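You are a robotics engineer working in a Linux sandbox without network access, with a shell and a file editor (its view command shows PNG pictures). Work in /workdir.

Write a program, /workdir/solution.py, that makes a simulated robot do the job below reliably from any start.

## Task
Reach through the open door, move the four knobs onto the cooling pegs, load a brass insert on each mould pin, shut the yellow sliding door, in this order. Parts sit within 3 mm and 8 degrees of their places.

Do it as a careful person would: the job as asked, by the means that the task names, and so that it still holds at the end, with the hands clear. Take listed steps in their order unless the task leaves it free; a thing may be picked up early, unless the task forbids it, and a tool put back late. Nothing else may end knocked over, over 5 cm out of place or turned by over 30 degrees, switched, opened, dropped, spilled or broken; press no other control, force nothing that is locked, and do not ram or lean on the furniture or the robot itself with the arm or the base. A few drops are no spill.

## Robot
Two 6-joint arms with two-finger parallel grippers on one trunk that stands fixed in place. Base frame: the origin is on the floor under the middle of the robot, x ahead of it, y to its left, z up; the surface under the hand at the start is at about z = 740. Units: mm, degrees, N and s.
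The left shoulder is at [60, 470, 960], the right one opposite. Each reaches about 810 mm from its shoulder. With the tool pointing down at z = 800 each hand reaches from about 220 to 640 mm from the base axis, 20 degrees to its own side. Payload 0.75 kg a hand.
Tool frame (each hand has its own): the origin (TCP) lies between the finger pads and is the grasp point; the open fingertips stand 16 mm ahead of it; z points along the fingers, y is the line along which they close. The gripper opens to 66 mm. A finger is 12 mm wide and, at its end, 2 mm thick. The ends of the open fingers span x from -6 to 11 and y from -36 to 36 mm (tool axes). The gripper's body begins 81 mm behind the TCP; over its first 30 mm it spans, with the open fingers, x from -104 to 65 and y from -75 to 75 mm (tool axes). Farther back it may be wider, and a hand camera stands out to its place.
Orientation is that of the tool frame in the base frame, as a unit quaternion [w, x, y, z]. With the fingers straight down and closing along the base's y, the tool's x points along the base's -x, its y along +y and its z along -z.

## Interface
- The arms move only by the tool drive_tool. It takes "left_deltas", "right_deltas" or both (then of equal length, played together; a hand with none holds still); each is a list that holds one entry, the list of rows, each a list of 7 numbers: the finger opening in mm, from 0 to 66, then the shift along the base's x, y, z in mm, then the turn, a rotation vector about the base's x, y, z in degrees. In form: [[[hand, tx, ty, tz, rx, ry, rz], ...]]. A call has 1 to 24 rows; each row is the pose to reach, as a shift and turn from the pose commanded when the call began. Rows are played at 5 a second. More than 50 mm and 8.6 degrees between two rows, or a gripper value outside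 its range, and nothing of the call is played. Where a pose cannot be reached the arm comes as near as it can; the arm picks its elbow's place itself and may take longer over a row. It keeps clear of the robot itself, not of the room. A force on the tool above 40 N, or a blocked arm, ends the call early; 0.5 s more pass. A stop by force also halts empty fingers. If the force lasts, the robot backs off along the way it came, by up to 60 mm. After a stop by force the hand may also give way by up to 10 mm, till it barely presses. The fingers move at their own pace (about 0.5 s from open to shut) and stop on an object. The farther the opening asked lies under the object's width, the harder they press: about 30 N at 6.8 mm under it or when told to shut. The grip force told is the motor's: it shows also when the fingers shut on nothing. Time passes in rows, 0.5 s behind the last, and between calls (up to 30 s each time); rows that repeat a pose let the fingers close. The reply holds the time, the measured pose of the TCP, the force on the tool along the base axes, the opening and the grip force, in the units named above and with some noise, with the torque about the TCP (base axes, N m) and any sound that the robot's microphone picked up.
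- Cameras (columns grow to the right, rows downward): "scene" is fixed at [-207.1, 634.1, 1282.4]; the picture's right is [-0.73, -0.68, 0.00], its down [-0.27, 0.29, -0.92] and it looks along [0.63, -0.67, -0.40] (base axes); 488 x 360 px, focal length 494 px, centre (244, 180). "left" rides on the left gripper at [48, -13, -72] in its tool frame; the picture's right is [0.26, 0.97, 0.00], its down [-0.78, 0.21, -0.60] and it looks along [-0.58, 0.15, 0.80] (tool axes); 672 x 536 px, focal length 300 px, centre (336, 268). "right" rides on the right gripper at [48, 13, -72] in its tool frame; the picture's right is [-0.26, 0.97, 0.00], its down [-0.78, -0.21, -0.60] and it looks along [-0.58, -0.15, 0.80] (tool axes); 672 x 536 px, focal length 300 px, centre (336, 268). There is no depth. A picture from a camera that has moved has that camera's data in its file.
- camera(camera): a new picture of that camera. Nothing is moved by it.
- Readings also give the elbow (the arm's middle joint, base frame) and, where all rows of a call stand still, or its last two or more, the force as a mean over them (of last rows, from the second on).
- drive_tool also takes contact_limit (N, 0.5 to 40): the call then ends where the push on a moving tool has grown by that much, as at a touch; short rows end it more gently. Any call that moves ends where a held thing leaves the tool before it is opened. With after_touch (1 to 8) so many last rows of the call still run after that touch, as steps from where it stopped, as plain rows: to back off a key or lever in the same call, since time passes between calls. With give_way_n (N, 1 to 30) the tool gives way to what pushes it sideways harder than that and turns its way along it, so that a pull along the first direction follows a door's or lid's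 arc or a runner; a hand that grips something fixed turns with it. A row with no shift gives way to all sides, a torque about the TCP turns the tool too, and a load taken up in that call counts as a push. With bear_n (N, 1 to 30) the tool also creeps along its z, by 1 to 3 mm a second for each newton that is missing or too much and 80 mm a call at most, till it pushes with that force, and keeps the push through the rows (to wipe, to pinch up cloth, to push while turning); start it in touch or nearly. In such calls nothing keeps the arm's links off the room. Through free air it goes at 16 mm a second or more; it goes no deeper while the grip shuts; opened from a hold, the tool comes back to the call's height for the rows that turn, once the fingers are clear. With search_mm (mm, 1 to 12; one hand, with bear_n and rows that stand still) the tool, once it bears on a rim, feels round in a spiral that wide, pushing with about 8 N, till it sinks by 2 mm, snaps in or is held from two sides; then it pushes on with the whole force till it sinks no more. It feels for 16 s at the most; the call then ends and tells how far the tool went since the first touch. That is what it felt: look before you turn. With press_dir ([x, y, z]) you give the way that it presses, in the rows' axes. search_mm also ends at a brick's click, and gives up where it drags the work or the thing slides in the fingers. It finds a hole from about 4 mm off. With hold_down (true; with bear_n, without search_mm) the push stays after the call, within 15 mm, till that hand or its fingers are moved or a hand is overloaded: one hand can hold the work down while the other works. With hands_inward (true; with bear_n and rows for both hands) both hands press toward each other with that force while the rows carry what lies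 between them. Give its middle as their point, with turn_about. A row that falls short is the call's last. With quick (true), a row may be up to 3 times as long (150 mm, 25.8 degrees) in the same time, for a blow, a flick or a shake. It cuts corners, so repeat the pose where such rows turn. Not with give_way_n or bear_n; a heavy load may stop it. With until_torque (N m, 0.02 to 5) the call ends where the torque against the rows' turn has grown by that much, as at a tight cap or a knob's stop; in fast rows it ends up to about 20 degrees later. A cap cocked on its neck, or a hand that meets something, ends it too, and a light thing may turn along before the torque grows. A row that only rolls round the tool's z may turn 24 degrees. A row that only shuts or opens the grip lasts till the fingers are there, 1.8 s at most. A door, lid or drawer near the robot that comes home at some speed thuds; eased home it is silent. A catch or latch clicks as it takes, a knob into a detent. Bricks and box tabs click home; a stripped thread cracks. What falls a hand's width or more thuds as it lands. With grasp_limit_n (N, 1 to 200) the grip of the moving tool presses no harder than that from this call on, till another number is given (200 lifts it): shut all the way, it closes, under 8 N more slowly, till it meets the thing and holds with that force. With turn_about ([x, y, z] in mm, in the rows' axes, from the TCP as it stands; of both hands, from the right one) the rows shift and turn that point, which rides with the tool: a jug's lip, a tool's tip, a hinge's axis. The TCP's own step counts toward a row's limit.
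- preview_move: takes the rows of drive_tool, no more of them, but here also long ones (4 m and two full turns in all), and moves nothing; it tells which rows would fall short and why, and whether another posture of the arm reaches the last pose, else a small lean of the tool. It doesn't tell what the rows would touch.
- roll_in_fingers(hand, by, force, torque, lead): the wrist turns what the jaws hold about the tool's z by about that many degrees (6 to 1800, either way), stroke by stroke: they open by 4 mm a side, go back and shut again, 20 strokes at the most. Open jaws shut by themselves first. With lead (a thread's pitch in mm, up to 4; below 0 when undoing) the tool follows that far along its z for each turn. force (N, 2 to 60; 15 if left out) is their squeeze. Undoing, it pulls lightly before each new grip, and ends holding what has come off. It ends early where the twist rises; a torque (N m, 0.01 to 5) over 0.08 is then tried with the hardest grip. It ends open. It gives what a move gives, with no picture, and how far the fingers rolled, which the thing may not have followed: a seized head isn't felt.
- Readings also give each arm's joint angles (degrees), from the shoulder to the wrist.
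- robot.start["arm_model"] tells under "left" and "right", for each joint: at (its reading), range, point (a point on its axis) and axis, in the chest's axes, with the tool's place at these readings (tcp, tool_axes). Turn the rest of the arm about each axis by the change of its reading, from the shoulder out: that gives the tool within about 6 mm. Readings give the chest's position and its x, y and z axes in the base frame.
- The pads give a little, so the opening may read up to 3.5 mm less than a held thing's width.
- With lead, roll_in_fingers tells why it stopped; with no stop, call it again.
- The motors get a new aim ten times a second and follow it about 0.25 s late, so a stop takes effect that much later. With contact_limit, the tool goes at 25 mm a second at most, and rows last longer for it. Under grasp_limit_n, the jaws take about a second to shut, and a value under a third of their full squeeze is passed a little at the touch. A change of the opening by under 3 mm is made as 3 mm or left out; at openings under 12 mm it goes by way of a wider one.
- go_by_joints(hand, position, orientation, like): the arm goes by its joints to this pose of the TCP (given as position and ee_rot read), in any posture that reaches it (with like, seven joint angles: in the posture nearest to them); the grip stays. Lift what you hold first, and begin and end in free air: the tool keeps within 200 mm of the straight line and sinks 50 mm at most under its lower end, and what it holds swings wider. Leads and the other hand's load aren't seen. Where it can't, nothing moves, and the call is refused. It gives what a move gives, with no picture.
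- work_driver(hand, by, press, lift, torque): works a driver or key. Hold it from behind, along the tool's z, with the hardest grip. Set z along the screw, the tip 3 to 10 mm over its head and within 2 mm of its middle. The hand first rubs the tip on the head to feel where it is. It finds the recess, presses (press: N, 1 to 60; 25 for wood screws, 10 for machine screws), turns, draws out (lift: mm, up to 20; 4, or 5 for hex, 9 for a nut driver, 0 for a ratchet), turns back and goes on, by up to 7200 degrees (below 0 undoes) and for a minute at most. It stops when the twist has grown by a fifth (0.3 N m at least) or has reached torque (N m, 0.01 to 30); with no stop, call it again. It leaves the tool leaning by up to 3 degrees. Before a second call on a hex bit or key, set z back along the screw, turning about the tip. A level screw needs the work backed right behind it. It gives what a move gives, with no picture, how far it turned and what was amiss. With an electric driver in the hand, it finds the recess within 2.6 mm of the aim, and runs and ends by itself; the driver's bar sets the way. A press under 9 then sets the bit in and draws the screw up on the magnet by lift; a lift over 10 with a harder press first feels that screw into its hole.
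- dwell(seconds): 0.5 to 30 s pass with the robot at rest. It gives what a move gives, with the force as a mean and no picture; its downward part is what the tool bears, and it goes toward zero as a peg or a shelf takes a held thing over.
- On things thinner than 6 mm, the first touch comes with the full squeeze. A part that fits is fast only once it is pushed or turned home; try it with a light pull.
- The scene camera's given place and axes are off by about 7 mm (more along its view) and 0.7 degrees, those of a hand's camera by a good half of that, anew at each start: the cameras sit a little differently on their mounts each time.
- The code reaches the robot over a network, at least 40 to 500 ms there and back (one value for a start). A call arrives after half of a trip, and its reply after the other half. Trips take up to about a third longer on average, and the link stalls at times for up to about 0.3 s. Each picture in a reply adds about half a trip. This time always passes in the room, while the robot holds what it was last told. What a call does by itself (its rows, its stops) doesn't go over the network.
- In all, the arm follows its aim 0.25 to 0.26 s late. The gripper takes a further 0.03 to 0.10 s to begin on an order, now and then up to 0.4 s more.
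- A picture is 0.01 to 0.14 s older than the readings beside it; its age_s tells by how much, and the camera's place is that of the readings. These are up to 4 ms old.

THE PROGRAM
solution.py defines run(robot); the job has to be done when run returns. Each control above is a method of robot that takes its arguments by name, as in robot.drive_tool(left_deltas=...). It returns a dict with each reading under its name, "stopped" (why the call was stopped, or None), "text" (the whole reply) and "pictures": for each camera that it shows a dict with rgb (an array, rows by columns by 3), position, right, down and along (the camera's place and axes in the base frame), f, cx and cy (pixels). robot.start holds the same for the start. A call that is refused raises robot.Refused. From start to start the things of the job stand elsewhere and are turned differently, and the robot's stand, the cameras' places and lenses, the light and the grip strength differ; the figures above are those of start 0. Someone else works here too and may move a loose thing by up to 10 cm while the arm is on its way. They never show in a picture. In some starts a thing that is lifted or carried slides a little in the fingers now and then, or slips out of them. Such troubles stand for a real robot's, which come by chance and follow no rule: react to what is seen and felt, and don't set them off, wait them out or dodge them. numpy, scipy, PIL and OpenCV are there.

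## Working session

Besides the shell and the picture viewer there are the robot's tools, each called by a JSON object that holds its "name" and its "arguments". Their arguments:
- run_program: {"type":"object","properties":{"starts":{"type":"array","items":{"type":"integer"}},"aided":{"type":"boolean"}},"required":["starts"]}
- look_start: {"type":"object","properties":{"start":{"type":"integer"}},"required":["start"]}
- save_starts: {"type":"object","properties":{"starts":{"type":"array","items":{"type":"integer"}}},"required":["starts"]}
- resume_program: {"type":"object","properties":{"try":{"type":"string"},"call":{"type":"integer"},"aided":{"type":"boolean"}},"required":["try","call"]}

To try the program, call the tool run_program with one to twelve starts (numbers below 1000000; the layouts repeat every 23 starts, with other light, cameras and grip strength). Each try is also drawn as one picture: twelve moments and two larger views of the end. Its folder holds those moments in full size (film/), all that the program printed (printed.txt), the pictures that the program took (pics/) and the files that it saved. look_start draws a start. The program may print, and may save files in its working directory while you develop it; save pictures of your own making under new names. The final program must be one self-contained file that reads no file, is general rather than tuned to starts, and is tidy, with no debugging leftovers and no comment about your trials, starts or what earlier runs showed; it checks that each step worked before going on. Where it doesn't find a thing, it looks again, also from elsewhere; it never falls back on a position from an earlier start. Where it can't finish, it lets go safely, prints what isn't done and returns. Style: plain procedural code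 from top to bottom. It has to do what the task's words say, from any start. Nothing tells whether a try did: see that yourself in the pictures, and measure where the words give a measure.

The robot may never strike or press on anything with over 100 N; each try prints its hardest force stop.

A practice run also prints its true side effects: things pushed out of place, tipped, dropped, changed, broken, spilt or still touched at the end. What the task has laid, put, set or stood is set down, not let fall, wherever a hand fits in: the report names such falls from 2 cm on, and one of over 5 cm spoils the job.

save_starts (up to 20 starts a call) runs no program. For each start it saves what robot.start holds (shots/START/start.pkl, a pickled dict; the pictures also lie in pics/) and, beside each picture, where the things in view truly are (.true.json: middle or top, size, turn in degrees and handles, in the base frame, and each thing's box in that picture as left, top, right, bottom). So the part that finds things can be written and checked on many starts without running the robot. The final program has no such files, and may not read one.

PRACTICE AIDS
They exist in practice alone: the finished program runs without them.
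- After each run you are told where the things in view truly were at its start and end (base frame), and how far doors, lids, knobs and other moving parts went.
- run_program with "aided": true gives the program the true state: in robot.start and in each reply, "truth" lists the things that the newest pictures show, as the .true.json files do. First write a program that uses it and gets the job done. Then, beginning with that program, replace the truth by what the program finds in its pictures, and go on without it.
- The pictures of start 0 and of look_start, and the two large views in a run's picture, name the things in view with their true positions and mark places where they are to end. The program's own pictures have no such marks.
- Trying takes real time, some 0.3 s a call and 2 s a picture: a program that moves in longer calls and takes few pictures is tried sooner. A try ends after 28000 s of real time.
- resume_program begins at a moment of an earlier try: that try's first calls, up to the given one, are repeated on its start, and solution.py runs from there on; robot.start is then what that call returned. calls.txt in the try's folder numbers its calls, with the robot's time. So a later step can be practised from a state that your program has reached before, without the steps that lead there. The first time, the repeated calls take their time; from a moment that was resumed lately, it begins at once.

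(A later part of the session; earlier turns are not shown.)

```bash
cd /workdir && ls && wc -l src/*.py && cat build.sh && cat dev/dbg.py && ls runs | tail -20
```

```text
__pycache__
build.sh
dev
pics
runs
shots
solution.py
src
start0
tab.py
   777 src/p1.py
   337 src/p2.py
   297 src/p3.py
   211 src/p4.py
   547 src/p5.py
  2169 total
#!/bin/bash
# build.sh [RUN CALL [door]]
cd /workdir
R=None
if [ -n "$1" ]; then R="('$(ls -d /workdir/runs/$1*| tail -1)/dbg.pkl', $2${3:+, 1})"; fi
(cat src/p[0-9].py; echo; echo "RESUME = $R"; echo "DROPS = (${DROPS:-0,0,0})"; cat dev/dbg.py) > solution.py
python3 -c "import solution"


import pickle, time, traceback
DBG = dict(views=[], steps=[], notes=[], t0=time.time(), calls=0, truth=None)
np.set_printoptions(precision=1, suppress=True, linewidth=170)
import builtins
OUT = []
def print(*a):
    OUT.append(' '.join(str(x) for x in a))
    if not OUT[-1].startswith('[') or 'stopped' in OUT[-1]: builtins.print((f"[{DBG['calls']}] " * (OUT[-1][0] != '[') + OUT[-1])[:1500 if 'Trace' in OUT[-1] else 130])
def NOTE(*a):
    print(f"[{DBG['calls']}]", *[round(float(x), 1) if isinstance(x, (float, np.floating)) else x for x in a])
def TRACE(world, arm, before, reply):
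    DBG['steps'].append((DBG['calls'], arm.name, before, arm.q.copy(), arm.command.copy(), arm.gap, arm.force, reply['stopped'], reply['time_s']))
    extra = [l for l in reply['text'].split('\n') if not l.startswith(('left', 'right', 'time_s', 'chest', 'stops so far', 'head pan')) or 'stopped' in l]
    if extra: print(f"[{DBG['calls']}]   ", ' | '.join(extra)[:300])
def TRUE(world, part):
    th = DBG['truth'] or []
    door = [t for t in th if 'door' in t['name']]
    th = [t for t in th if part.kind.name in t['name']]
    if not th or not door: return ()
    if 'off' not in DBG: DBG['off'] = np.array(door[0]['centre'][:2]) + [81, -383.4]
    c = part.centre + np.append(DBG['off'] - world.state[24:26], 0)
    t = min(th, key=lambda t: np.linalg.norm(t['centre'] - c))
    return 'ERR', c - t['centre'], 'tilt', round(angle_between(part.axis, UP)), t.get('tilt')
def SEEN(world, view):
    fits = [(w, f.kind.name, g, f.centre, f.axis, f.score, f.shown, f.debug) for w, v, g, f in [l for l in LOG if l[0] != 'wide']]; LOG.clear()
    DBG['views'].append(dict(call=DBG['calls'], arm=view.arm.name, q=view.q, gap=view.gap, f=view.f, centre=view.centre, jpg=cv2.imencode('.png', view.raw)[1],
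        state=world.state.copy(), cov=world.cov.copy(), debug=view.debug[:4], support=view.support, mounts=[a.mount for a in world.arms], fits=fits, truth=DBG['truth'],
        parts=[(p.kind.name, p.centre.copy(), p.axis.copy(), among(p, [a.held for a in world.arms])) for p in world.parts], grip=view.arm.grip if view.arm.held else None))
    h = [f for f in fits if f[0] == 'held']
    print(f"[{DBG['calls']}] view {len(DBG['views'])-1} {view.arm.name}", ' '.join(f'{a}/{b}' for a, b in view.support.values()), 'K%d I%d' % (len(parts_of(world, KNOB)), len(parts_of(world, INSERT))),
          *(('held', view.arm.grip[0], np.round(np.degrees(np.arctan2(view.arm.grip[1][0], -view.arm.grip[1][2])), 1), np.round(np.degrees(view.arm.grip[1][1]), 1), 'score %.2f shown %.2f' % h[-1][5:7], *TRUE(world, view.arm.held)) if h and view.arm.held else ()))
def SNAP(world):
    import copy
    parts = [dict({k: v for k, v in vars(p).items() if k not in ('view', 'debug')}, kind=p.kind.name) for p in world.parts]
    arms = [dict(vars(a), held=next((i for i, p in enumerate(world.parts) if p is a.held), None)) for a in world.arms]
    rest = {k: v for k, v in vars(world).items() if k not in ('robot', 'arms', 'parts', 'turn_of')}
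    DBG.setdefault('snaps', {})[DBG['calls']] = copy.deepcopy((parts, arms, rest, world.turn_of.name))
def UNSNAP(snap, robot):
    kinds = dict(knob=KNOB, insert=INSERT)
    parts = [SimpleNamespace(**dict(p, kind=kinds[p['kind']], view=None)) for p in snap[0]]
    arms = [SimpleNamespace(**dict(a, held=None if a['held'] is None else parts[a['held']])) for a in snap[1]]
    rest = dict(snap[2]); rest.setdefault("lost", {"knob"} if rest.pop("knob_lost", 0) else set())
    return SimpleNamespace(robot=robot, parts=parts, arms=arms, turn_of=kinds[snap[3]], **rest)
_new_view, _run = new_view, run
def new_view(arm, picture):
    v = _new_view(arm, picture); v.raw = np.asarray(picture['rgb'])[..., :3].astype(np.uint8); return v
_put = put
def put(world, arm, wanted):
    name = arm.held.kind.name; DBG[name] = DBG.get(name, 0) + 1
    if 'rng' not in DBG:
        DBG['rng'] = np.random.default_rng(int(np.asarray(DBG['start']['pictures']['left']['rgb'], float).sum()) + DROPS[2])
        DBG['when'] = dict(knob=DBG['rng'].choice(range(1, 5), DROPS[0], False), insert=DBG['rng'].choice(range(1, 5), DROPS[1], False))
    DBG['drop'] = DBG[name] in DBG['when'][name]
    try: _put(world, arm, wanted)
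    finally: DBG['drop'] = False
class Counting:
    def __init__(s, r): s.r = r; s.start = r.start; s.Refused = r.Refused
    def __getattr__(s, n):
        def f(**k):
            if n == 'drive_tool' and DBG.get('drop'):
                rows = [v for kk, v in k.items() if 'deltas' in kk][0][0]
                if len(rows) >= 7 and rows[0][0] == 0 and (DBG['rng'].random() < 0.6):
                    j = DBG['rng'].integers(1, len(rows) - 4); DBG['drop'] = False
                    for row in rows[j:j + 2]: row[0] = 66
                    print('practice drop in row', j, 'of', len(rows))
            r = getattr(s.r, n)(**k); DBG['calls'] += 1
            if n == 'camera': DBG['truth'] = r.get('truth')
            return r
        return f
def run(robot):
    DBG['start'] = robot.start
    try:
        if RESUME:
            global new_world, find_machine, move_parts
            old = pickle.load(open(RESUME[0], 'rb')); DBG['calls'] = RESUME[1]; DBG['start'] = old['start']
            w = UNSNAP(old['snaps'][RESUME[1]], Counting(robot)); first = w.turn_of
            new_world = lambda r: w; find_machine = lambda w: None; _mp = move_parts
            move_parts = lambda w, kind: None if (kind is KNOB and first is INSERT) or RESUME[2:] else _mp(w, kind)
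        _run(Counting(robot))
    except Exception: print(traceback.format_exc())
    print('real', round(time.time() - DBG['t0']), 'cpu', round(time.process_time()))
    open('log.txt', 'w').write('\n'.join(OUT) + '\n')
    pickle.dump(DBG, open('dbg.pkl', 'wb'))
022_start7
023_start1
023_start11
023_start13
023_start15
023_start16
023_start17
023_start18
023_start19
023_start4
023_start6
023_start8
023_start9
024_start4
025_start23
025_start24
025_start25
025_start26
025_start31
025_start32
```

```bash
cd /workdir && cat src/p1.py
```

```text
"""Take the four knobs off the mould, load a brass insert on each pin and shut the door.

The hand cameras see the machine's edges, which tell both where the machine stands and how far the
arms' readings are off. Every part is looked at again before it is gripped, while it is held and
after it is let go. Lengths are in mm, angles in degrees.
"""
from contextlib import suppress
from itertools import product
from types import SimpleNamespace

import cv2
import numpy as np
from scipy.linalg import block_diag
from scipy.optimize import linear_sum_assignment
from scipy.spatial.transform import Rotation

UP = np.array([0.0, 0.0, 1.0])
HANDS = ("left", "right")
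LOG = []
SKEW = lambda pin: 0
NOTE = TRACE = SEEN = SNAP = lambda *a: None

# ---------------------------------------------------------------------------------------------
# The equipment. x and y count from the middle of the mould, z from the floor. Each frame has its
# own shift and turn, which is measured; the machine's carries the others.
# ---------------------------------------------------------------------------------------------
FRAMES = ("machine", "mould", "cooling", "rack", "door")
TABLE_Z = 740.0
MOULD_Z = 835.0
PLATE_Z = 752.0
DOOR_TRAVEL = 395.0
# The door's gap when it is open, when it is slid aside to get behind it, and what is aimed at to shut it.
DOOR_WIDE, DOOR_AJAR, DOOR_HOME = 390.0, 30.0, -15.0
HANDLE = np.array([-126.2, 235.4, 930.0])
HANDLE_RADIUS, HANDLE_HALF = 8.0, 66.0
DISC_RADIUS = 21.8
PIN_RADIUS, PIN_TOP_RADIUS = 4.0, 2.9
PIN_HEIGHT = {"mould": 15.0, "cooling": 13.8, "rack": 6.8}
PINS = {
    "mould": [(x, y, MOULD_Z) for x in (42.2, -42.2) for y in (43.6, -43.6)],
    "cooling": [(-193.0, -190.0 + 70.0 * k, PLATE_Z) for k in (1.5, 0.5, -0.5, -1.5)],
    "rack": [(-193.0, 170.0 + 50.0 * k, PLATE_Z) for k in (1.5, 0.5, -0.5, -1.5)],
}

SPOTS = [(-130.0, y, TABLE_Z) for y in range(-200, 151, 50)] + [(x, 10.0, TABLE_Z) for x in (-170, -205)]

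# Colour mixes (red, green, blue) that are higher inside an outline than outside.
YELLOW = np.array([0.5, 0.5, -1.0])
PANEL = YELLOW.copy()
BLUISH = np.array([-1.0, 0.0, 1.0])
STEEL = np.array([-4.0, 0.0, 4.0])
DARK_STEEL = np.array([1.5, 0.0, -2.5])
BRIGHT = np.array([0.33, 0.34, 0.33])
REDDISH = np.array([1.0, 0.0, 0.0])
BLACK = np.column_stack([-YELLOW, -BRIGHT])
BRASS = np.array([1.2, 0.0, -2.0])
GREY = np.column_stack([BRIGHT + 0.3 * REDDISH, 2 * BLUISH, 2 * BLUISH - 0.7 * BRIGHT, -BLUISH])

# name: frame, lowest corner, highest corner, colour of the outline if it serves as a landmark
BOXES = {
    "table": ("machine", (-280, -1200, 700), (700, 1200, TABLE_Z), None),
    "sill": ("machine", (-92.6, -210, TABLE_Z), (-68.8, 600, 754), None),
    "bed": ("machine", (-68.8, -208, TABLE_Z), (440, 208, 779.7), None),
    "slide": ("mould", (-69.5, -97, 783), (69.5, 97, 789.5), None),
    "runners": ("machine", (-66, -91, 779.7), (400, 91, 784.5), None),
    "mould": ("mould", (-63.7, -84.6, 789.5), (62.2, 84.6, MOULD_Z), DARK_STEEL),
    "left panel": ("machine", (-48, 200, 775), (402.6, 210, 860), None),
    "right panel": ("machine", (-48, -210, 775), (402.6, -200, 860), None),
    "left pane": ("machine", (-48, 202, 866), (440, 209, 1300), None),
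    "right pane": ("machine", (-48, -209, 866), (440, -202, 1300), None),
    "left post": ("machine", (-66, 194.8, 779.7), (-48, 210, 1300), YELLOW),
    "right post": ("machine", (-66, -210, 779.7), (-48, -194.8, 1300), YELLOW),
    "top rail": ("machine", (-100, -215, 1275), (-47, 610, 1320), None),
    "press": ("machine", (170, -150, 925), (420, 150, 1300), None),
    "door": ("door", (-85.8, 195.6, 758), (-75.5, 595.3, 1280), YELLOW),
    "handle foot": ("door", (-126, 227.4, 862), (-86, 243.4, 878), None),
    "handle head": ("door", (-126, 227.4, 982), (-86, 243.4, 998), None),
    "cooling": ("cooling", (-234.7, -339.6, TABLE_Z), (-165.6, -40.7, PLATE_Z), None),
    "rack": ("rack", (-224.8, 60.5, TABLE_Z), (-175.5, 279.8, PLATE_Z), -BRIGHT),
}
DOOR_BOXES = ("door", "handle", "handle foot", "handle head")
YELLOW_BOXES = ("door", "left post", "right post", "left panel", "right panel")
# More landmarks: the tops of the sill and the cooling plate, whose sides mirror the table, the
# panels as far as the panes leave them bare, and the feet of the left panel and of the bed.
FACES = (("machine", (-92.6, -200, 753.6), (-60, 200, 753.6), STEEL),
         ("machine", (-92.6, 215, 753.6), (-69, 590, 753.6), STEEL),
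         ("cooling", (-234.9, -339.8, 750.7), (-165.4, -40.5, PLATE_Z), BLUISH),
         ("machine", (-48, 200, 779.7), (402.6, 206.7, 860), PANEL),
         ("machine", (-48, -206.7, 779.7), (402.6, -200, 860), PANEL),
         ("machine", (-48, 205, 778.8), (402.6, 209.8, 778.8), PANEL),
         ("machine", (-60, 200, TABLE_Z), (402.6, 208, TABLE_Z), -BRIGHT))
# Room kept free for the leaflet stand beside the machine, and the robot's own deck (base frame).
LEAFLET_ROOM = [((-150, -750, 740), (200, -225, 830)), ((-110, -750, 740), (200, -225, 920)),
                ((-50, -750, 740), (200, -225, 1010)), ((-215, -750, 740), (200, -400, 800))]
DECK = ((-220, -620, 780), (178, 620, 833))

# rings: radius and height above the middle along the part's outline; grip_at: height of the grip
KNOB = SimpleNamespace(name="knob", rings=((22, -14), (19, 9), (15.5, 14)), half=14.0, radius=22.0,
                       colour=GREY, likely=0.65, sure=0.85, reversible=False, goal="cooling",
                       opening=58.0, gaps=(22, 47), grip_at=-3.0, odd_tilts=(32, 64, 135, 158))
INSERT = SimpleNamespace(name="insert", rings=((7.8, -9), (7.8, 9)), half=9.0, radius=8.0,
                         colour=BRASS, likely=0.5, sure=0.7, reversible=True, goal="mould",
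                         opening=34.0, gaps=(9, 19.5), grip_at=1.2, odd_tilts=(45,))
BORE_RADIUS, BORE_END = 4.5, 8.6
FLUTES = 16
FLUTED = [(19.7 - 0.13 * h, h) for h in (-10, -6, -2, 2, 5)]
EDGE_ERROR = 0.3

# ---------------------------------------------------------------------------------------------
# The hand (tool frame). A finger's y counts outward from its gripping face.
# ---------------------------------------------------------------------------------------------
GRIP_POINT = np.array([3.5, 0.0, 11.0])
TIP_POINT = np.array([1.5, 0.0, 13.3])
FINGER_EDGES = np.array([[(8.6, -0.7, 14.9), (0.1, -0.9, 14.6)],
                         [(-0.1, -0.9, 15.4), (-23.9, 5.6, -52.1)],
                         [(8.6, 0.6, 16.8), (18.5, 20.5, -30.8)]])
FINGER_PIECES = [np.array(p, float) for p in (
    [(8.5, 0, 17), (0, 0, 15.5), (8.5, 2, 17), (0, 2, 15.5), (-29, 8, -50), (-29, 25, -50),
     (17, 6, -33), (18, 19, -33), (15, 8, -55), (15, 25, -55)],
    [(x, y, z) for x, z in ((17, -33), (27, -42), (28, -48), (24, -56), (21, -66), (-29, -50),
                            (-25, -66)) for y in (6, 25)])]
# z, and the spans in x and y there
FINGER_SECTIONS = ((16.3, -6, 8.6, -0.4, 1.8), (11, -6, 9.8, -0.3, 3), (4, -6, 11.3, 0.2, 5.7),
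                   (-5, -7.6, 13.2, 1.1, 9.3), (-16, -12, 15.5, 2.2, 13.6), (-29, -17, 18, 3.5, 19.5),
                   (-43, -23, 28, 5, 25), (-57, -27, 25, 6, 25))
# Middle and radius: the fingers' rail, the brackets on both sides and the wrist.
BODY_SPHERES = (*((0, y, -88, 28) for y in (-52, -26, 0, 26, 52)), (38, 0, -105, 25),
                (-82, 0, -112, 31), (-45, 0, -128, 26), (0, 0, -125, 38), (0, 0, -160, 38),
                (0, 0, -198, 38))
HOVER = 38.0
RISES = (4.0, 18.0, HOVER + 8)
SLANT = 0.7
DEAR = 10.0
ROUGH = 30.0
RELEASE = 14.0
HANDLE_GRIP = np.array([3.0, 0.0, 5.0])
# The attitudes of the hand to choose from.
YAWS = np.arange(-180.0, 180.0, 10.0)
SKEWS = np.array([-20.0, -10.0, 0.0, 10.0, 20.0])
LEANS = np.arange(-50.0, 81.0, 5.0)
# Half the dead band of each joint, and the joints' range with some room to spare.
PLAY = np.array([0.14, 0.28, 0.32, 0.15, 0.15, 0.15])
JOINT_LOW = np.array([-120.0, -60.0, 28.0, -162.0, 14.0, -164.0])
JOINT_HIGH = np.array([120.0, 66.0, 169.0, 162.0, 118.0, 164.0])


class Setback(Exception):
    """A step did not work and has to be tried again."""


class GiveUp(Exception):
    """A step cannot be done."""


# ---------------------------------------------------------------------------------------------
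# Geometry and kinematics
# ---------------------------------------------------------------------------------------------
def unit(v):
    return v / np.maximum(np.linalg.norm(v, axis=-1, keepdims=True), 1e-9)


def rotation(vector):
    return Rotation.from_rotvec(vector, degrees=True).as_matrix()


def rotation_vector(matrix):
    return Rotation.from_matrix(matrix).as_rotvec(degrees=True)


def about(axis, angle):
    """Rotation matrices about the axis of that index, for an angle or an array of them."""
    angle = np.radians(angle)
    i, j = (axis + 1) % 3, (axis + 2) % 3
    matrix = np.zeros(np.shape(angle) + (3, 3))
    matrix[..., axis, axis] = 1.0
    matrix[..., i, i] = matrix[..., j, j] = np.cos(angle)
    matrix[..., j, i] = np.sin(angle)
    matrix[..., i, j] = -np.sin(angle)
    return matrix


def angle_between(a, b):
    return np.degrees(np.arccos(np.clip(np.sum(unit(a) * unit(b), axis=-1), -1, 1)))


def across(axis):
    """Two unit vectors square to the axis and to each other; the first is level."""
    first = unit(np.cross(UP, axis)) if abs(axis[2]) < 0.9999 else np.array([0.0, 1.0, 0.0])
    return np.array([first, np.cross(axis, first)])


def hand_attitude(yaw, lean):
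    """Tool axes with the fingers closing level and leaning from straight down toward yaw."""
    return about(2, yaw) @ about(1, 180.0 - np.asarray(lean))


def chain(arm, q):
    """Elbow, wrist, TCP and tool axes for one or many sets of the six joint angles."""
    q = np.asarray(q, float)
    swing = about(2, arm.side * q[..., 0])
    elbow = arm.shoulder + (swing @ about(1, q[..., 1] + arm.crook))[..., 2] * arm.lengths[0]
    forearm = swing @ about(1, q[..., 1] + q[..., 2])
    wrist = elbow + forearm[..., 2] * arm.lengths[1]
    axes = (forearm @ about(2, arm.side * q[..., 3]) @ about(1, q[..., 4])
            @ about(2, arm.side * q[..., 5]))
    return elbow, wrist, wrist + axes[..., 2] * arm.lengths[2], axes


def forward(arm, q):
    return chain(arm, q)[2:]


def inverse(arm, position, axes):
    """Joint angles for one or many tool poses, with the elbow up. Out of reach, the elbow is
    straight, which lies outside the joints' range."""
    upper, fore, hand = arm.lengths
    to_wrist = position - axes[..., 2] * hand - arm.shoulder
    heading = np.degrees(np.arctan2(to_wrist[..., 1], to_wrist[..., 0]))
    span = np.linalg.norm(to_wrist, axis=-1)
    aim = angle_between(to_wrist, UP)
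    rise, drop = (np.degrees(np.arccos(np.clip((a * a + span ** 2 - b * b) / (2 * a * span), -1, 1)))
                  for a, b in ((upper, fore), (fore, upper)))
    rest = np.swapaxes(about(2, heading) @ about(1, aim + drop), -1, -2) @ axes
    return np.stack([arm.side * heading, aim - rise - arm.crook, rise + drop + arm.crook,
                     arm.side * np.degrees(np.arctan2(rest[..., 1, 2], rest[..., 0, 2])),
                     np.degrees(np.arccos(np.clip(rest[..., 2, 2], -1, 1))),
                     arm.side * np.degrees(np.arctan2(rest[..., 2, 1], -rest[..., 2, 0]))], axis=-1)


def joints_near(arm, q, position, axes=None):
    """The joint angles nearest to q that give this position and, if given, these axes."""
    for _ in range(2):
        positions, attitudes = forward(arm, q + np.vstack([np.zeros(6), 0.01 * np.eye(6)]))
        misses = position - positions
        if axes is not None:
            misses = np.hstack([misses, 5 * rotation_vector(axes @ np.swapaxes(attitudes, 1, 2))])
        slope = (misses[0] - misses[1:]).T / 0.01
        q = q + np.linalg.solve(slope.T @ slope + 0.01 * np.eye(6), slope.T @ misses[0])
    return q


def picture_axes(picture):
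    return Rotation.from_matrix(np.column_stack([picture[k] for k in ("right", "down", "along")])
                                ).as_matrix()


def take_reading(arm, reply):
    """Note an arm's joints and grip from a reply; the TCP's reading refines the joints'."""
    coarse = np.delete(np.array(reply[arm.name + "_joint angles"], float), 2)
    arm.q = joints_near(arm, coarse, np.array(reply[arm.name + "_position"], float))
    arm.gap = float(reply[arm.name + "_finger_gap"])
    arm.force = np.array(reply[arm.name + "_wrist_force"], float)


def new_arm(start, name):
    model = start["arm_model"][name]
    shoulder, elbow, wrist = (np.array(model["point"][k], float) for k in (1, 3, 5))
    upper = elbow - shoulder
    outward = about(2, -np.sign(shoulder[1]) * model["at"][0])[:, 0]
    arm = SimpleNamespace(
        name=name, side=-np.sign(shoulder[1]), index=12 * HANDS.index(name),
        shoulder=shoulder + np.array(start["chest position"]),
        lengths=np.linalg.norm([upper, wrist - elbow, np.array(model["tcp"]) - wrist], axis=1),
        crook=np.degrees(np.arctan2(upper @ outward, upper[2])) - model["at"][1],
        opening=66.0, held=None, grip=None, parked=False)
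    take_reading(arm, start)
    arm.command = arm.q.copy()
    position, axes = forward(arm, arm.q)
    picture = start["pictures"][name]
    arm.mount = (np.array(picture["position"]) - position) @ axes, axes.T @ picture_axes(picture)
    return arm


# ---------------------------------------------------------------------------------------------
# What is believed about the arms' errors and the equipment's place (a Kalman filter). For each
# arm: six joint offsets, the camera's shift and its turn; for each frame: x, y and turn.
# ---------------------------------------------------------------------------------------------
def new_world(robot):
    arm_spread = [1.0, 1.0, 1.0, 2.5, 2.0, 2.5] + [3.5] * 3 + [0.3] * 3
    frame_spread = [30, 30, 5] + [3, 3, 0.5] + [4, 4, 0.7] * 2 + [1, 6, 0.05]
    return SimpleNamespace(
        robot=robot, arms=[new_arm(robot.start, name) for name in HANDS], parts=[],
        state=np.zeros(39), cov=np.diag(np.square(2 * arm_spread + frame_spread)),
        turn_of=KNOB, lost=set(), lost_at=None, searched=False, leaflet_back=0.0, setbacks=0,
        detours=0, door_goal=DOOR_WIDE, clicked=False, leaning=False, random=np.random.default_rng(0))


def frame_slice(frame):
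    return slice(24 + 3 * FRAMES.index(frame), 27 + 3 * FRAMES.index(frame))


def frame_pose(state, frame):
    """Origin and axes of a frame in the base frame."""
    x, y, turn = state[frame_slice("machine")]
    origin, axes = np.array([x, y, 0.0]), about(2, turn)
    if frame != "machine":
        x, y, turn = state[frame_slice(frame)]
        origin, axes = origin + axes @ [x, y, 0.0], axes @ about(2, turn)
    return origin, axes


def placed(state, frame, points):
    origin, axes = frame_pose(state, frame)
    return origin + np.asarray(points, float) @ axes.T


def in_machine(world, points):
    """Points of the base frame in the machine's."""
    origin, axes = frame_pose(world.state, "machine")
< truncated lines 310-504 >
... points, normals * np.sign(np.sum((pixels - pixels.mean(0)) * normals))


def line_outline(camera, start, end, outward, count):
    """Points along a straight edge, and its normals in the picture on the outward side."""
    points = start + np.outer((np.arange(count) + 0.5) / count, end - start)
    pixels = project(camera, points)
    normals = unit(project(camera, points + unit(end - start)) - pixels)[:, ::-1] * [1, -1]
    side = np.sum((project(camera, points + outward) - pixels) * normals, axis=1)
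    return points, normals * np.sign(side)[:, None]


def box_outlines(camera, pose, low, high):
    """The edges of a box between a face that the camera sees and one that it doesn't, except at
    the foot of a wall that it only grazes."""
    origin, axes = pose
    eye = (camera.position - origin) @ axes
    corners = np.array([low, high], float)
    facing = np.array([eye < corners[0], eye > corners[1]])
    for k, a, b in product(range(3), (0, 1), (0, 1)):
        i, j = (k + 1) % 3, (k + 2) % 3
        if facing[a, i] != facing[b, j] and high[k] - low[k] > 25:
            ends, outward = corners.copy(), np.zeros(3)
            ends[:, i], ends[:, j] = corners[a, i], corners[b, j]
            outward[[i, j]] = 2 * a - 1, 2 * b - 1
            before, above = (eye - ends[0])[:2] @ outward[:2], eye[2] - high[2]
            if outward[2] >= 0 or high[2] - low[2] < 3 or before > 0.45 * above:
                yield line_outline(camera, *(origin + ends @ axes.T), axes @ outward,
                                   int((high[k] - low[k]) / 6))


def landmarks(state, camera):
    """The outlines of the equipment, each as frame, colour, points and normals."""
    marks = [(frame, colour, *edge) for frame, low, high, colour in (*BOXES.values(), *FACES)
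             if colour is not None
             for edge in box_outlines(camera, frame_pose(state, frame), low, high)]
    handle = placed(state, "door", HANDLE)
    marks += [("door", BLACK, *line_outline(camera, edge - 48 * UP, edge + 48 * UP, edge - handle, 16))
              for edge in handle + np.outer([-1, 1], HANDLE_RADIUS * across(unit(handle - camera.position))[0])]
    rounds = [("mould", BRIGHT, foot, DISC_RADIUS, 60) for foot in PINS["mould"]]
    rounds += [(frame, REDDISH, foot + UP * PIN_HEIGHT[frame], PIN_TOP_RADIUS, 16)
               for frame in ("cooling", "rack") for foot in PINS[frame]]
    for frame, colour, centre, radius, count in rounds:
        corners = placed(state, frame, circle(np.array(centre), UP, radius))
        if np.all((corners - camera.position) @ camera.axes[:, 2] > 20):
            steepness = abs(unit(camera.position - corners.mean(0))[2])
            points, normals = round_outline(camera, corners, int(count * np.clip(3 * steepness, 0.25, 1)))
            whole = (frame != "mould") | (np.abs((points - placed(state, frame, UP))
                                                 @ frame_pose(state, frame)[1][:, 0]) < 60.0)
            marks.append((frame, colour, points[whole], normals[whole]))
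    return marks


def contrast(inside, outside, colour):
    """How much more of a colour, or of any of several, lies inside than outside, relative to the
    brightness."""
    step = (inside - outside) @ colour
    if colour.ndim == 2:
        step = step.max(axis=-1)
    return step / ((inside + outside) @ BRIGHT / 2 + 25)


def outline_match(view, points, normals, colour, width):
    """For each point from -1 to 1, how well the picture shows an edge there; and which of the
    points lie in the picture."""
    pixels = project(view.camera, points)
    step = contrast(sample(view.rgb, pixels - width * normals),
                    sample(view.rgb, pixels + width * normals), colour)
    return np.clip(step / 0.4, -1, 1), in_picture(view, points)


def edge_steps(view, pixels, normals, colour, reach):
    """Offsets along the normals, in half pixels up to reach, and the step in colour at each."""
    offsets = np.arange(-reach - 2.5, reach + 2.6, 0.5)
    profile = sample(view.rgb, pixels[:, None] + offsets[:, None] * normals[:, None])
    inside = (profile[:, :-8] + profile[:, 1:-7] + profile[:, 2:-6] + profile[:, 3:-5]) / 4
    outside = (profile[:, 5:-3] + profile[:, 6:-2] + profile[:, 7:-1] + profile[:, 8:]) / 4
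    level = profile.mean(1, keepdims=True)
    return offsets[4:-4], contrast(level + (inside - outside) / 2, level - (inside - outside) / 2, colour)


def find_edges(view, pixels, normals, colour, reach):
    """The best edge within reach along each normal: its pixel, and whether there is one."""
    offsets, steps = edge_steps(view, pixels, normals, colour, reach)
    best = 1 + np.argmax((steps * np.exp(-0.5 * (offsets / reach) ** 2))[:, 1:-1], axis=1)
    rows = np.arange(len(pixels))
    for _ in range(2):
        climb = np.sign(steps[rows, best + 1] - steps[rows, best - 1]).astype(int)
        best = np.clip(np.where(steps[rows, best + climb] > steps[rows, best], best + climb, best),
                       1, len(offsets) - 2)
    before, peak, after = (steps[rows, best + k] for k in (-1, 0, 1))
    shift = offsets[best] + 0.25 * (after - before) / np.maximum(2 * peak - before - after, 1e-6)
    return pixels + shift[:, None] * normals, (peak > 0.1) & (peak >= np.maximum(before, after))


# ---------------------------------------------------------------------------------------------
# Measuring the camera's mount, the arms' errors and the equipment's place
# ---------------------------------------------------------------------------------------------
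def finger_outlines(camera, gap):
    """Three edges near the tip of each finger, as points and normals."""
    edges = []
    for side in (-1, 1):
        middle = finger_points(camera, gap, side, np.array([-2.0, 8.0, -15.0]))
        for edge in FINGER_EDGES:
            start, end = finger_points(camera, gap, side, edge)
            edges.append(line_outline(camera, start, end, unit((start + end) / 2 - middle), 20))
    return [np.array(column) for column in zip(*edges)]


def measure_mount(world, views):
    """Find how a camera sits on its hand from where its views show the open fingers. True if
    each of their edges was found."""
    shift = slice(views[0].arm.index + 6, views[0].arm.index + 9)
    camera, gap = camera_at(world.state, views[0]), views[0].gap
    points, normals = (column.reshape(120, -1) for column in finger_outlines(camera, gap))
    best = np.zeros(3)
    for spread, width in ((4.0, 4.0), (1.2, 2.0)):
        tries = best + spread * world.random.normal(size=(4000, 3))
        pixels = project(camera, points - (tries @ camera.tool[1].T)[:, None])
        steps = [contrast(sample(view.rgb, pixels - width * normals),
                          sample(view.rgb, pixels + width * normals), -BRIGHT) for view in views]
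        best = tries[np.argmax(np.clip(steps, -0.3, 0.6).mean((0, 2)))]

    def pixels_for(state):
        camera = camera_at(state, views[0])
        return project(camera, finger_outlines(camera, gap)[0].reshape(-1, 3))

    def misses(state):
        return np.sum((pixels_for(state) - edges) * normals, axis=-1)[found] / 2.5

    estimate = world.state.copy()
    estimate[shift] += best
    for reach in (5.0, 3.0):
        edges, found = (np.array(column) for column in zip(
            *(find_edges(view, pixels_for(estimate), normals, -BRIGHT, reach) for view in views)))
        estimate, cov = fit_step(misses, estimate, world.state, world.cov, reach / 5)
    world.state, world.cov = estimate, cov
    found[found] = np.abs(misses(estimate)) < 0.6
    LOG.append(("wide", found.any(0).reshape(6, -1).mean(1)))
    return found.any(0).reshape(6, -1).mean(1).min() > 0.5


def measure_attitude(world, view):
    """Turn the camera till the picture's straight lines run along the machine's axes."""
    grey = (255 * (view.rgb @ BRIGHT / 255) ** 0.6).astype(np.uint8)
    lines = cv2.createLineSegmentDetector().detect(grey)[0].reshape(-1, 2, 2) + 0.5
    lengths = np.linalg.norm(lines[:, 0] - lines[:, 1], axis=1)
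    lines, weights = lines[lengths > 25], np.minimum(lengths[lengths > 25], 120)

    def planes(state):
        rays = rays_through(camera_at(state, view), lines)
        return unit(np.cross(rays[:, 0], rays[:, 1])) @ frame_pose(state, "machine")[1]

    normals, best = planes(world.state), np.zeros(3)
    for spread, sharpness in (((7, 7, 20), 0.02), ((1.5, 1.5, 1.5), 0.006)):
        tries = best + world.random.uniform(-1, 1, (12000, 3)) * spread
        off = np.abs(rotation(tries) @ normals.T).min(1)
        best = tries[np.argmax(np.exp(-(off / sharpness) ** 2) @ weights)]

    def attitude(state):
        return frame_pose(state, "machine")[1].T @ camera_at(state, view).axes

    seen, estimate = rotation(best) @ attitude(world.state), world.state
    for _ in range(2):
        estimate, cov = fit_step(lambda s: rotation_vector(attitude(s) @ seen.T) / 0.4,
                                 estimate, world.state, world.cov, 1e3)
    world.state, world.cov = estimate, cov


def search_frame(world, views, frame, xs, ys, step):
    """Move a frame to where its outlines fit the views best, near any of these shifts."""
    index = frame_slice(frame).start
    nearby = np.array(list(product(np.linspace(-step / 2, step / 2, 11), repeat=2)))
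    best = (-np.inf, None)
    for node in product(xs, ys):
        state = world.state.copy()
        state[index:index + 2] = node
        shifts = np.pad(nearby, ((0, 0), (0, 1))) @ frame_pose(state, frame)[1].T
        score = np.zeros(len(nearby))
        for view in views:
            for own, colour, points, normals in landmarks(state, view.camera):
                if frame in ("machine", own):
                    match, shown = outline_match(view, points[::2] + shifts[:, None], normals[::2],
                                                 colour, 4.0)
                    score += np.sum((match - 0.2) * shown, axis=1)
        best = max(best, (score.max(), tuple(node + nearby[np.argmax(score)])))
    world.state[index:index + 2] = best[1]


def likeliest_change(world, slope, strengths):
    """The change of state that puts most outline points on edges. slope tells how it moves each
    point along its normal, strengths how strong the edges are there, in steps of half a pixel."""
    root = np.linalg.cholesky(world.cov)
    effects, sizes, directions = np.linalg.svd(slope @ root, full_matrices=False)
    effects, directions = (effects * sizes)[:, :9], directions[:9]
    stride = np.linalg.norm(effects, axis=0) / np.sqrt(len(effects))
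    rows, middle = np.arange(len(strengths)), strengths.shape[1] // 2
    tries = world.random.normal(size=(2500, len(directions))) * world.random.uniform(0, 3.5, (2500, 1))
    for blur in (7.0, 5.0, 3.5, 2.5, 1.8, 1.2):
        kernel = np.exp(-0.5 * (np.arange(-3 * blur, 3 * blur, 0.5) / blur) ** 2)
        merit = np.max([np.roll(strengths, k - len(kernel) // 2, 1) * weight
                        for k, weight in enumerate(kernel)], axis=0)
        columns = np.clip(np.rint(2 * tries @ effects.T).astype(int) + middle, 0, 2 * middle)
        scores = merit[rows, columns].sum(1) - 0.5 * np.square(tries).sum(1)
        best = tries[np.argsort(-scores)[:100]]
        jumps = world.random.normal(size=(1500, len(directions))) * np.minimum(0.3 * blur / stride, 0.6)
        tries = np.vstack([best, np.tile(best, (15, 1)) + jumps])
    LOG.append(("wide", np.round(stride, 1), np.round(best[0], 1)))
    return root @ (best[0] @ directions)


def clear_of_yellow(world, view, points, normals):
    """Which outline points have none of the yellow equipment beside them in the picture."""
    yellow = solids(world, {*BOXES, "pins", "handle"}.difference(YELLOW_BOXES), keep_free=False)
    beside = rays_through(view.camera, project(view.camera, points) + 4 * normals)
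    return in_sight(view.camera.position, yellow, view.camera.position + 1500 * beside)


def measure_place(world, view):
    """Fit the equipment's outlines to a view. Returns how many points of each frame fit, and how
    many should have."""
    drift = np.zeros(len(world.state))
    drift[frame_slice("mould").start:] = [0.2, 0.2, 0.02] * 3 + [0.1, 0.5, 0.0]
    world.cov = world.cov + np.diag(drift ** 2)
    set_camera(world, view)
    obstacles = in_the_way(world, view, keep_free=True)
    marks = landmarks(world.state, view.camera)
    points, normals = (np.concatenate([m[k] for m in marks]) for k in (2, 3))
    owner = np.concatenate([np.full(len(m[2]), k) for k, m in enumerate(marks)])
    shown = in_picture(view, points)
    shown[shown] = in_sight(view.camera.position, obstacles, points[shown])
    shown &= ~np.array([m[1] is YELLOW for m in marks])[owner] | clear_of_yellow(world, view, points, normals)
    points, normals, owner = points[shown], normals[shown], owner[shown]
    frames = np.array([FRAMES.index(m[0]) for m in marks])[owner]

    def poses(state):
        origins, axes = zip(*(frame_pose(state, frame) for frame in FRAMES))
        return np.array(origins)[frames], np.array(axes)[frames]

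    origins, axes = poses(world.state)
    local = np.einsum("ni,nij->nj", points - origins, axes)

    def pixels(state):
        origins, axes = poses(state)
        return project(camera_at(state, view), origins + np.einsum("nij,nj->ni", axes, local))

    def by_outline(function, state, reach):
        return [function(view, pixels(state)[owner == k], normals[owner == k], marks[k][1], reach)
                for k in np.unique(owner)]

    def misses(state):
        return (np.sum((pixels(state) - edges) * normals, axis=1) / spread)[found]

    # The points of one outline share the error of its place in the model.
    shared = EDGE_ERROR * view.f / np.linalg.norm(points - view.camera.position, axis=1)
    spread = np.sqrt(1.0 + np.bincount(owner)[owner] * shared ** 2)
    strengths = np.concatenate([steps for _, steps in by_outline(edge_steps, world.state, 45.0)])
    slope = slopes(lambda state: np.sum(pixels(state) * normals, axis=1), world.state)[1]
    estimate = world.state + likeliest_change(world, slope, np.clip(strengths / 0.35, 0, 1))
    for reach in (5.0, 4.0, 3.0):
        edges, found = (np.concatenate(column) for column in zip(*by_outline(find_edges, estimate, reach)))
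        estimate, cov = fit_step(misses, estimate, world.state, world.cov, 0.6 * reach / spread[found])
    world.state, world.cov = estimate, cov
    set_camera(world, view)
    fitting = frames[found][np.abs(misses(estimate)) * spread[found] < 1.0 + 2 * shared[found]]
    view.debug = (pixels(estimate), edges, found, normals, points, owner, marks)
    return {frame: (int(np.sum(fitting == k)), int(np.sum(frames == k)))
            for k, frame in enumerate(FRAMES)}


def loosen_arm(world, arm, way):
    """An arm's errors change a little as its posture does."""
    joints = np.arange(arm.index, arm.index + 6)
    world.cov[joints, joints] += np.square([0.04, 0.08, 0.08, 0.1, 0.1, 0.1]) * min(way / 60, 2)
```

```bash
cd /workdir && sed -n 308,506p src/p1.py
```

```text
    """Points of the base frame in the machine's."""
    origin, axes = frame_pose(world.state, "machine")
    return (points - origin) @ axes


def door_gap(world):
    return DOOR_TRAVEL + world.state[frame_slice("door")][1]


def true_joints(world, arm):
    return arm.q + world.state[arm.index:arm.index + 6]


def tool_pose(world, arm):
    return forward(arm, true_joints(world, arm))


def camera_at(state, view):
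    """The camera of a view, with the errors of this state taken out."""
    errors = state[view.arm.index:view.arm.index + 12]
    position, axes = forward(view.arm, view.q + errors[:6])
    return SimpleNamespace(position=position + axes @ (view.arm.mount[0] + errors[6:9]),
                           axes=axes @ rotation(errors[9:]) @ view.arm.mount[1],
                           f=view.f, centre=view.centre, tool=(position, axes))


def slopes(function, x):
    """A function's values at x, and their derivatives."""
    now = function(x)
    return now, np.array([(function(x + 0.01 * d) - now) / 0.01 for d in np.eye(len(x))]).T


def fit_step(misses, estimate, prior, prior_cov, scale):
    """One robust Gauss-Newton step. misses(x) gives errors in units of their spread; those over
    scale count less and less. Returns the new estimate and its covariance."""
    now, slope = slopes(misses, estimate)
    stiffness = np.linalg.inv(prior_cov)
    step = np.zeros(len(estimate))
    for _ in range(6):
        weighted = slope.T / (1 + ((now + slope @ step) / scale) ** 2) ** 2
        cov = np.linalg.inv(weighted @ slope + stiffness)
        step = cov @ (stiffness @ (prior - estimate) - weighted @ now)
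    return estimate + step, cov


# ---------------------------------------------------------------------------------------------
# Distances to the equipment and the parts
# ---------------------------------------------------------------------------------------------
def pin_places(world, frame):
    return placed(world.state, frame, PINS[frame])


def among(thing, things):
    return any(thing is other for other in things)


def part_cone(part, grown=0.0):
    kind = part.kind
    return part.centre, part.axis, kind.half + grown, kind.radius + grown, kind.rings[1][0] + grown


def solids(world, without=(), extra=(), keep_free=True):
    """All that stands about, except the named boxes and the given parts: boxes (axes, middle along
    them, half size) and cones (middle, axis, half height, radius at the foot and at the top)."""
    poses = {frame: frame_pose(world.state, frame) for frame in FRAMES}
    boxes = [(poses[frame], low, high) for name, (frame, low, high, _) in BOXES.items()
             if name not in without] + [((np.zeros(3), np.eye(3)), *DECK)]
    if keep_free:
        boxes += [(poses["machine"], np.add(low, (world.leaflet_back, 0, 0)), high) for low, high in LEAFLET_ROOM]
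    boxes = [(axes, origin @ axes + np.add(high, low) / 2, np.subtract(high, low) / 2)
             for (origin, axes), low, high in boxes]
    cones = [(arm.shoulder - 100 * UP, UP, 120, 70, 70) for arm in world.arms] + list(extra)
    cones += [(foot + UP * height / 2, UP, height / 2, PIN_RADIUS, PIN_RADIUS)
              for frame, height in PIN_HEIGHT.items() if "pins" not in without
              for foot in pin_places(world, frame)]
    if "handle" not in without:
        cones += [(placed(world.state, "door", HANDLE), UP, HANDLE_HALF, HANDLE_RADIUS, HANDLE_RADIUS)]
    cones += [part_cone(part) for part in world.parts
              if not among(part, [*without, *(arm.held for arm in world.arms)])]
    return [[np.array(column, np.float32) for column in zip(*rows)] for rows in (boxes, cones)]


def cone_distances(cones, points):
    """Signed distances of points (coordinate, cone, point) from their cones."""
    centres, directions, heights, feet, tops = (column.T[..., None] for column in cones)
    along = ((points - centres) * directions).sum(0)
    radius = feet + (tops - feet) * np.clip(0.5 + along / (2 * heights), 0, 1)
    side = np.sqrt(np.maximum(np.square(points - centres).sum(0) - along ** 2, 0)) - radius
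    end = np.abs(along) - heights
    return np.hypot(np.maximum(side, 0), np.maximum(end, 0)) + np.minimum(np.maximum(side, end), 0)


def distance_to(obstacles, points):
    """Signed distance from each point to the nearest obstacle."""
    (axes, middles, halves), cones = obstacles
    flat = points.reshape(-1, 3).astype(np.float32).T
    out = np.abs(axes.transpose(2, 0, 1) @ flat - middles.T[..., None]) - halves.T[..., None]
    boxes = np.sqrt(np.square(np.maximum(out, 0)).sum(0)) + np.minimum(out.max(0), 0)
    return np.minimum(boxes.min(0), cone_distances(cones, flat[:, None]).min(0)).reshape(points.shape[:-1])


def in_sight(eye, obstacles, points):
    """Which points no obstacle hides from an eye."""
    (axes, middles, halves), cones = obstacles
    length = np.linalg.norm(eye - points, axis=1)
    toward = unit(eye - points)
    faces = np.multiply.outer([-1, 1], halves - 0.7) + middles
    crossings = (faces[:, :, None] - points @ axes) / (toward @ axes + 1e-9)
    enter, leave = crossings.min(0).max(-1), crossings.max(0).min(-1)
    seen = ~np.any(np.maximum(enter, 2.5) < np.minimum(leave, length), axis=0)
    nearest = np.einsum("cnk,nk->cn", cones[0][:, None] - points, toward)
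    for share in (-1.0, -0.5, 0.0, 0.5, 1.0):
        gone = np.clip(nearest + share * cones[2][:, None], 2.5, length)
        seen &= cone_distances(cones, points.T[:, None] + gone * toward.T[:, None]).min(0) > -0.7
    return seen


def floor_under(world, points):
    """Height of the surface that a part at each of these points would rest on."""
    points = np.asarray(points, float)
    height = np.full(points.shape[:-1], TABLE_Z)
    for name in ("sill", "bed", "runners", "slide", "mould", "cooling", "rack"):
        frame, low, high, _ = BOXES[name]
        origin, axes = frame_pose(world.state, frame)
        local = (points[..., :2] - origin[:2]) @ axes[:2, :2]
        over = np.all((local >= low[:2]) & (local <= high[:2]), axis=-1)
        height = np.where(over, np.maximum(height, high[2]), height)
    return np.where(points[..., 0] < DECK[1][0], DECK[1][2], height)


# ---------------------------------------------------------------------------------------------
# Pictures: outlines and the edges found along them
# ---------------------------------------------------------------------------------------------
def new_view(arm, picture):
    axes = picture_axes(picture) @ arm.mount[1].T
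    q = joints_near(arm, arm.q, np.array(picture["position"]) - axes @ arm.mount[0], axes)
    rgb = np.asarray(picture["rgb"], np.float32)[..., :3]
    return SimpleNamespace(arm=arm, q=q, gap=arm.gap, f=float(picture["f"]),
                           centre=np.array([picture["cx"], picture["cy"]], float),
                           rgb=cv2.GaussianBlur(rgb, (0, 0), 0.7))


def project(camera, points):
    local = (points - camera.position) @ camera.axes
    return camera.centre + camera.f * local[..., :2] / np.maximum(local[..., 2:], 1.0)


def rays_through(camera, pixels):
    flat = (pixels - camera.centre) / camera.f
    return unit(np.concatenate([flat, np.ones(flat.shape[:-1] + (1,))], axis=-1) @ camera.axes.T)


def sample(image, pixels, mode=cv2.INTER_LINEAR):
    """The image's values at pixels of any shape."""
    flat = np.clip(pixels.reshape(-1, 2) - 0.5, -9, 9999).astype(np.float32)
    values = cv2.remap(image, np.resize(flat, (len(flat) // 500 + 1, 500, 2)), None, mode,
                       borderMode=cv2.BORDER_REPLICATE)
    return values.reshape(-1, *image.shape[2:])[:len(flat)].reshape(pixels.shape[:-1] + image.shape[2:])


def finger_points(camera, gap, side, points):
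    position, axes = camera.tool
    return position + ((points + [0, gap / 2, 0]) * [1, side, 1]) @ axes.T


def set_camera(world, view, rim=3):
    """Give the view its camera as now believed, and mark what the fingers leave free."""
    view.camera = camera_at(world.state, view)
    free = np.ones(view.rgb.shape[:2], np.uint8)
    for side, piece in product((-1, 1), FINGER_PIECES):
        corners = project(view.camera, finger_points(view.camera, view.gap, side, piece))
        cv2.fillConvexPoly(free, cv2.convexHull(np.round(corners).astype(np.int32)), 0)
    free[[0, -1]] = free[:, [0, -1]] = 0
    view.free = cv2.erode(free, np.ones((2 * rim + 1, 2 * rim + 1), np.uint8))


def in_picture(view, points):
    ahead = (points - view.camera.position) @ view.camera.axes[:, 2] > 20
    return ahead & (sample(view.free, project(view.camera, points), cv2.INTER_NEAREST) > 0)


def circle(centre, axis, radius, count=40):
    turn = np.linspace(0, 2 * np.pi, count, endpoint=False)
    return centre + radius * np.column_stack([np.cos(turn), np.sin(turn)]) @ across(axis)


def round_outline(camera, corners, count):
    """Points along the outline of a convex body, and the outward normals in the picture."""
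    pixels = project(camera, corners)
    hull = cv2.convexHull(pixels.astype(np.float32), returnPoints=False)[:, 0]
    hull = np.append(hull, hull[0])
    run = np.append(0, np.cumsum(np.linalg.norm(np.diff(pixels[hull], axis=0), axis=1)))
    stops = np.linspace(0, run[-1], count, endpoint=False)
    points = np.column_stack([np.interp(stops, run, corners[hull, k]) for k in range(3)])
    pixels = project(camera, points)
    normals = unit(np.roll(pixels, 1, 0) - np.roll(pixels, -1, 0))[:, ::-1] * [1, -1]
    return points, normals * np.sign(np.sum((pixels - pixels.mean(0)) * normals))
```

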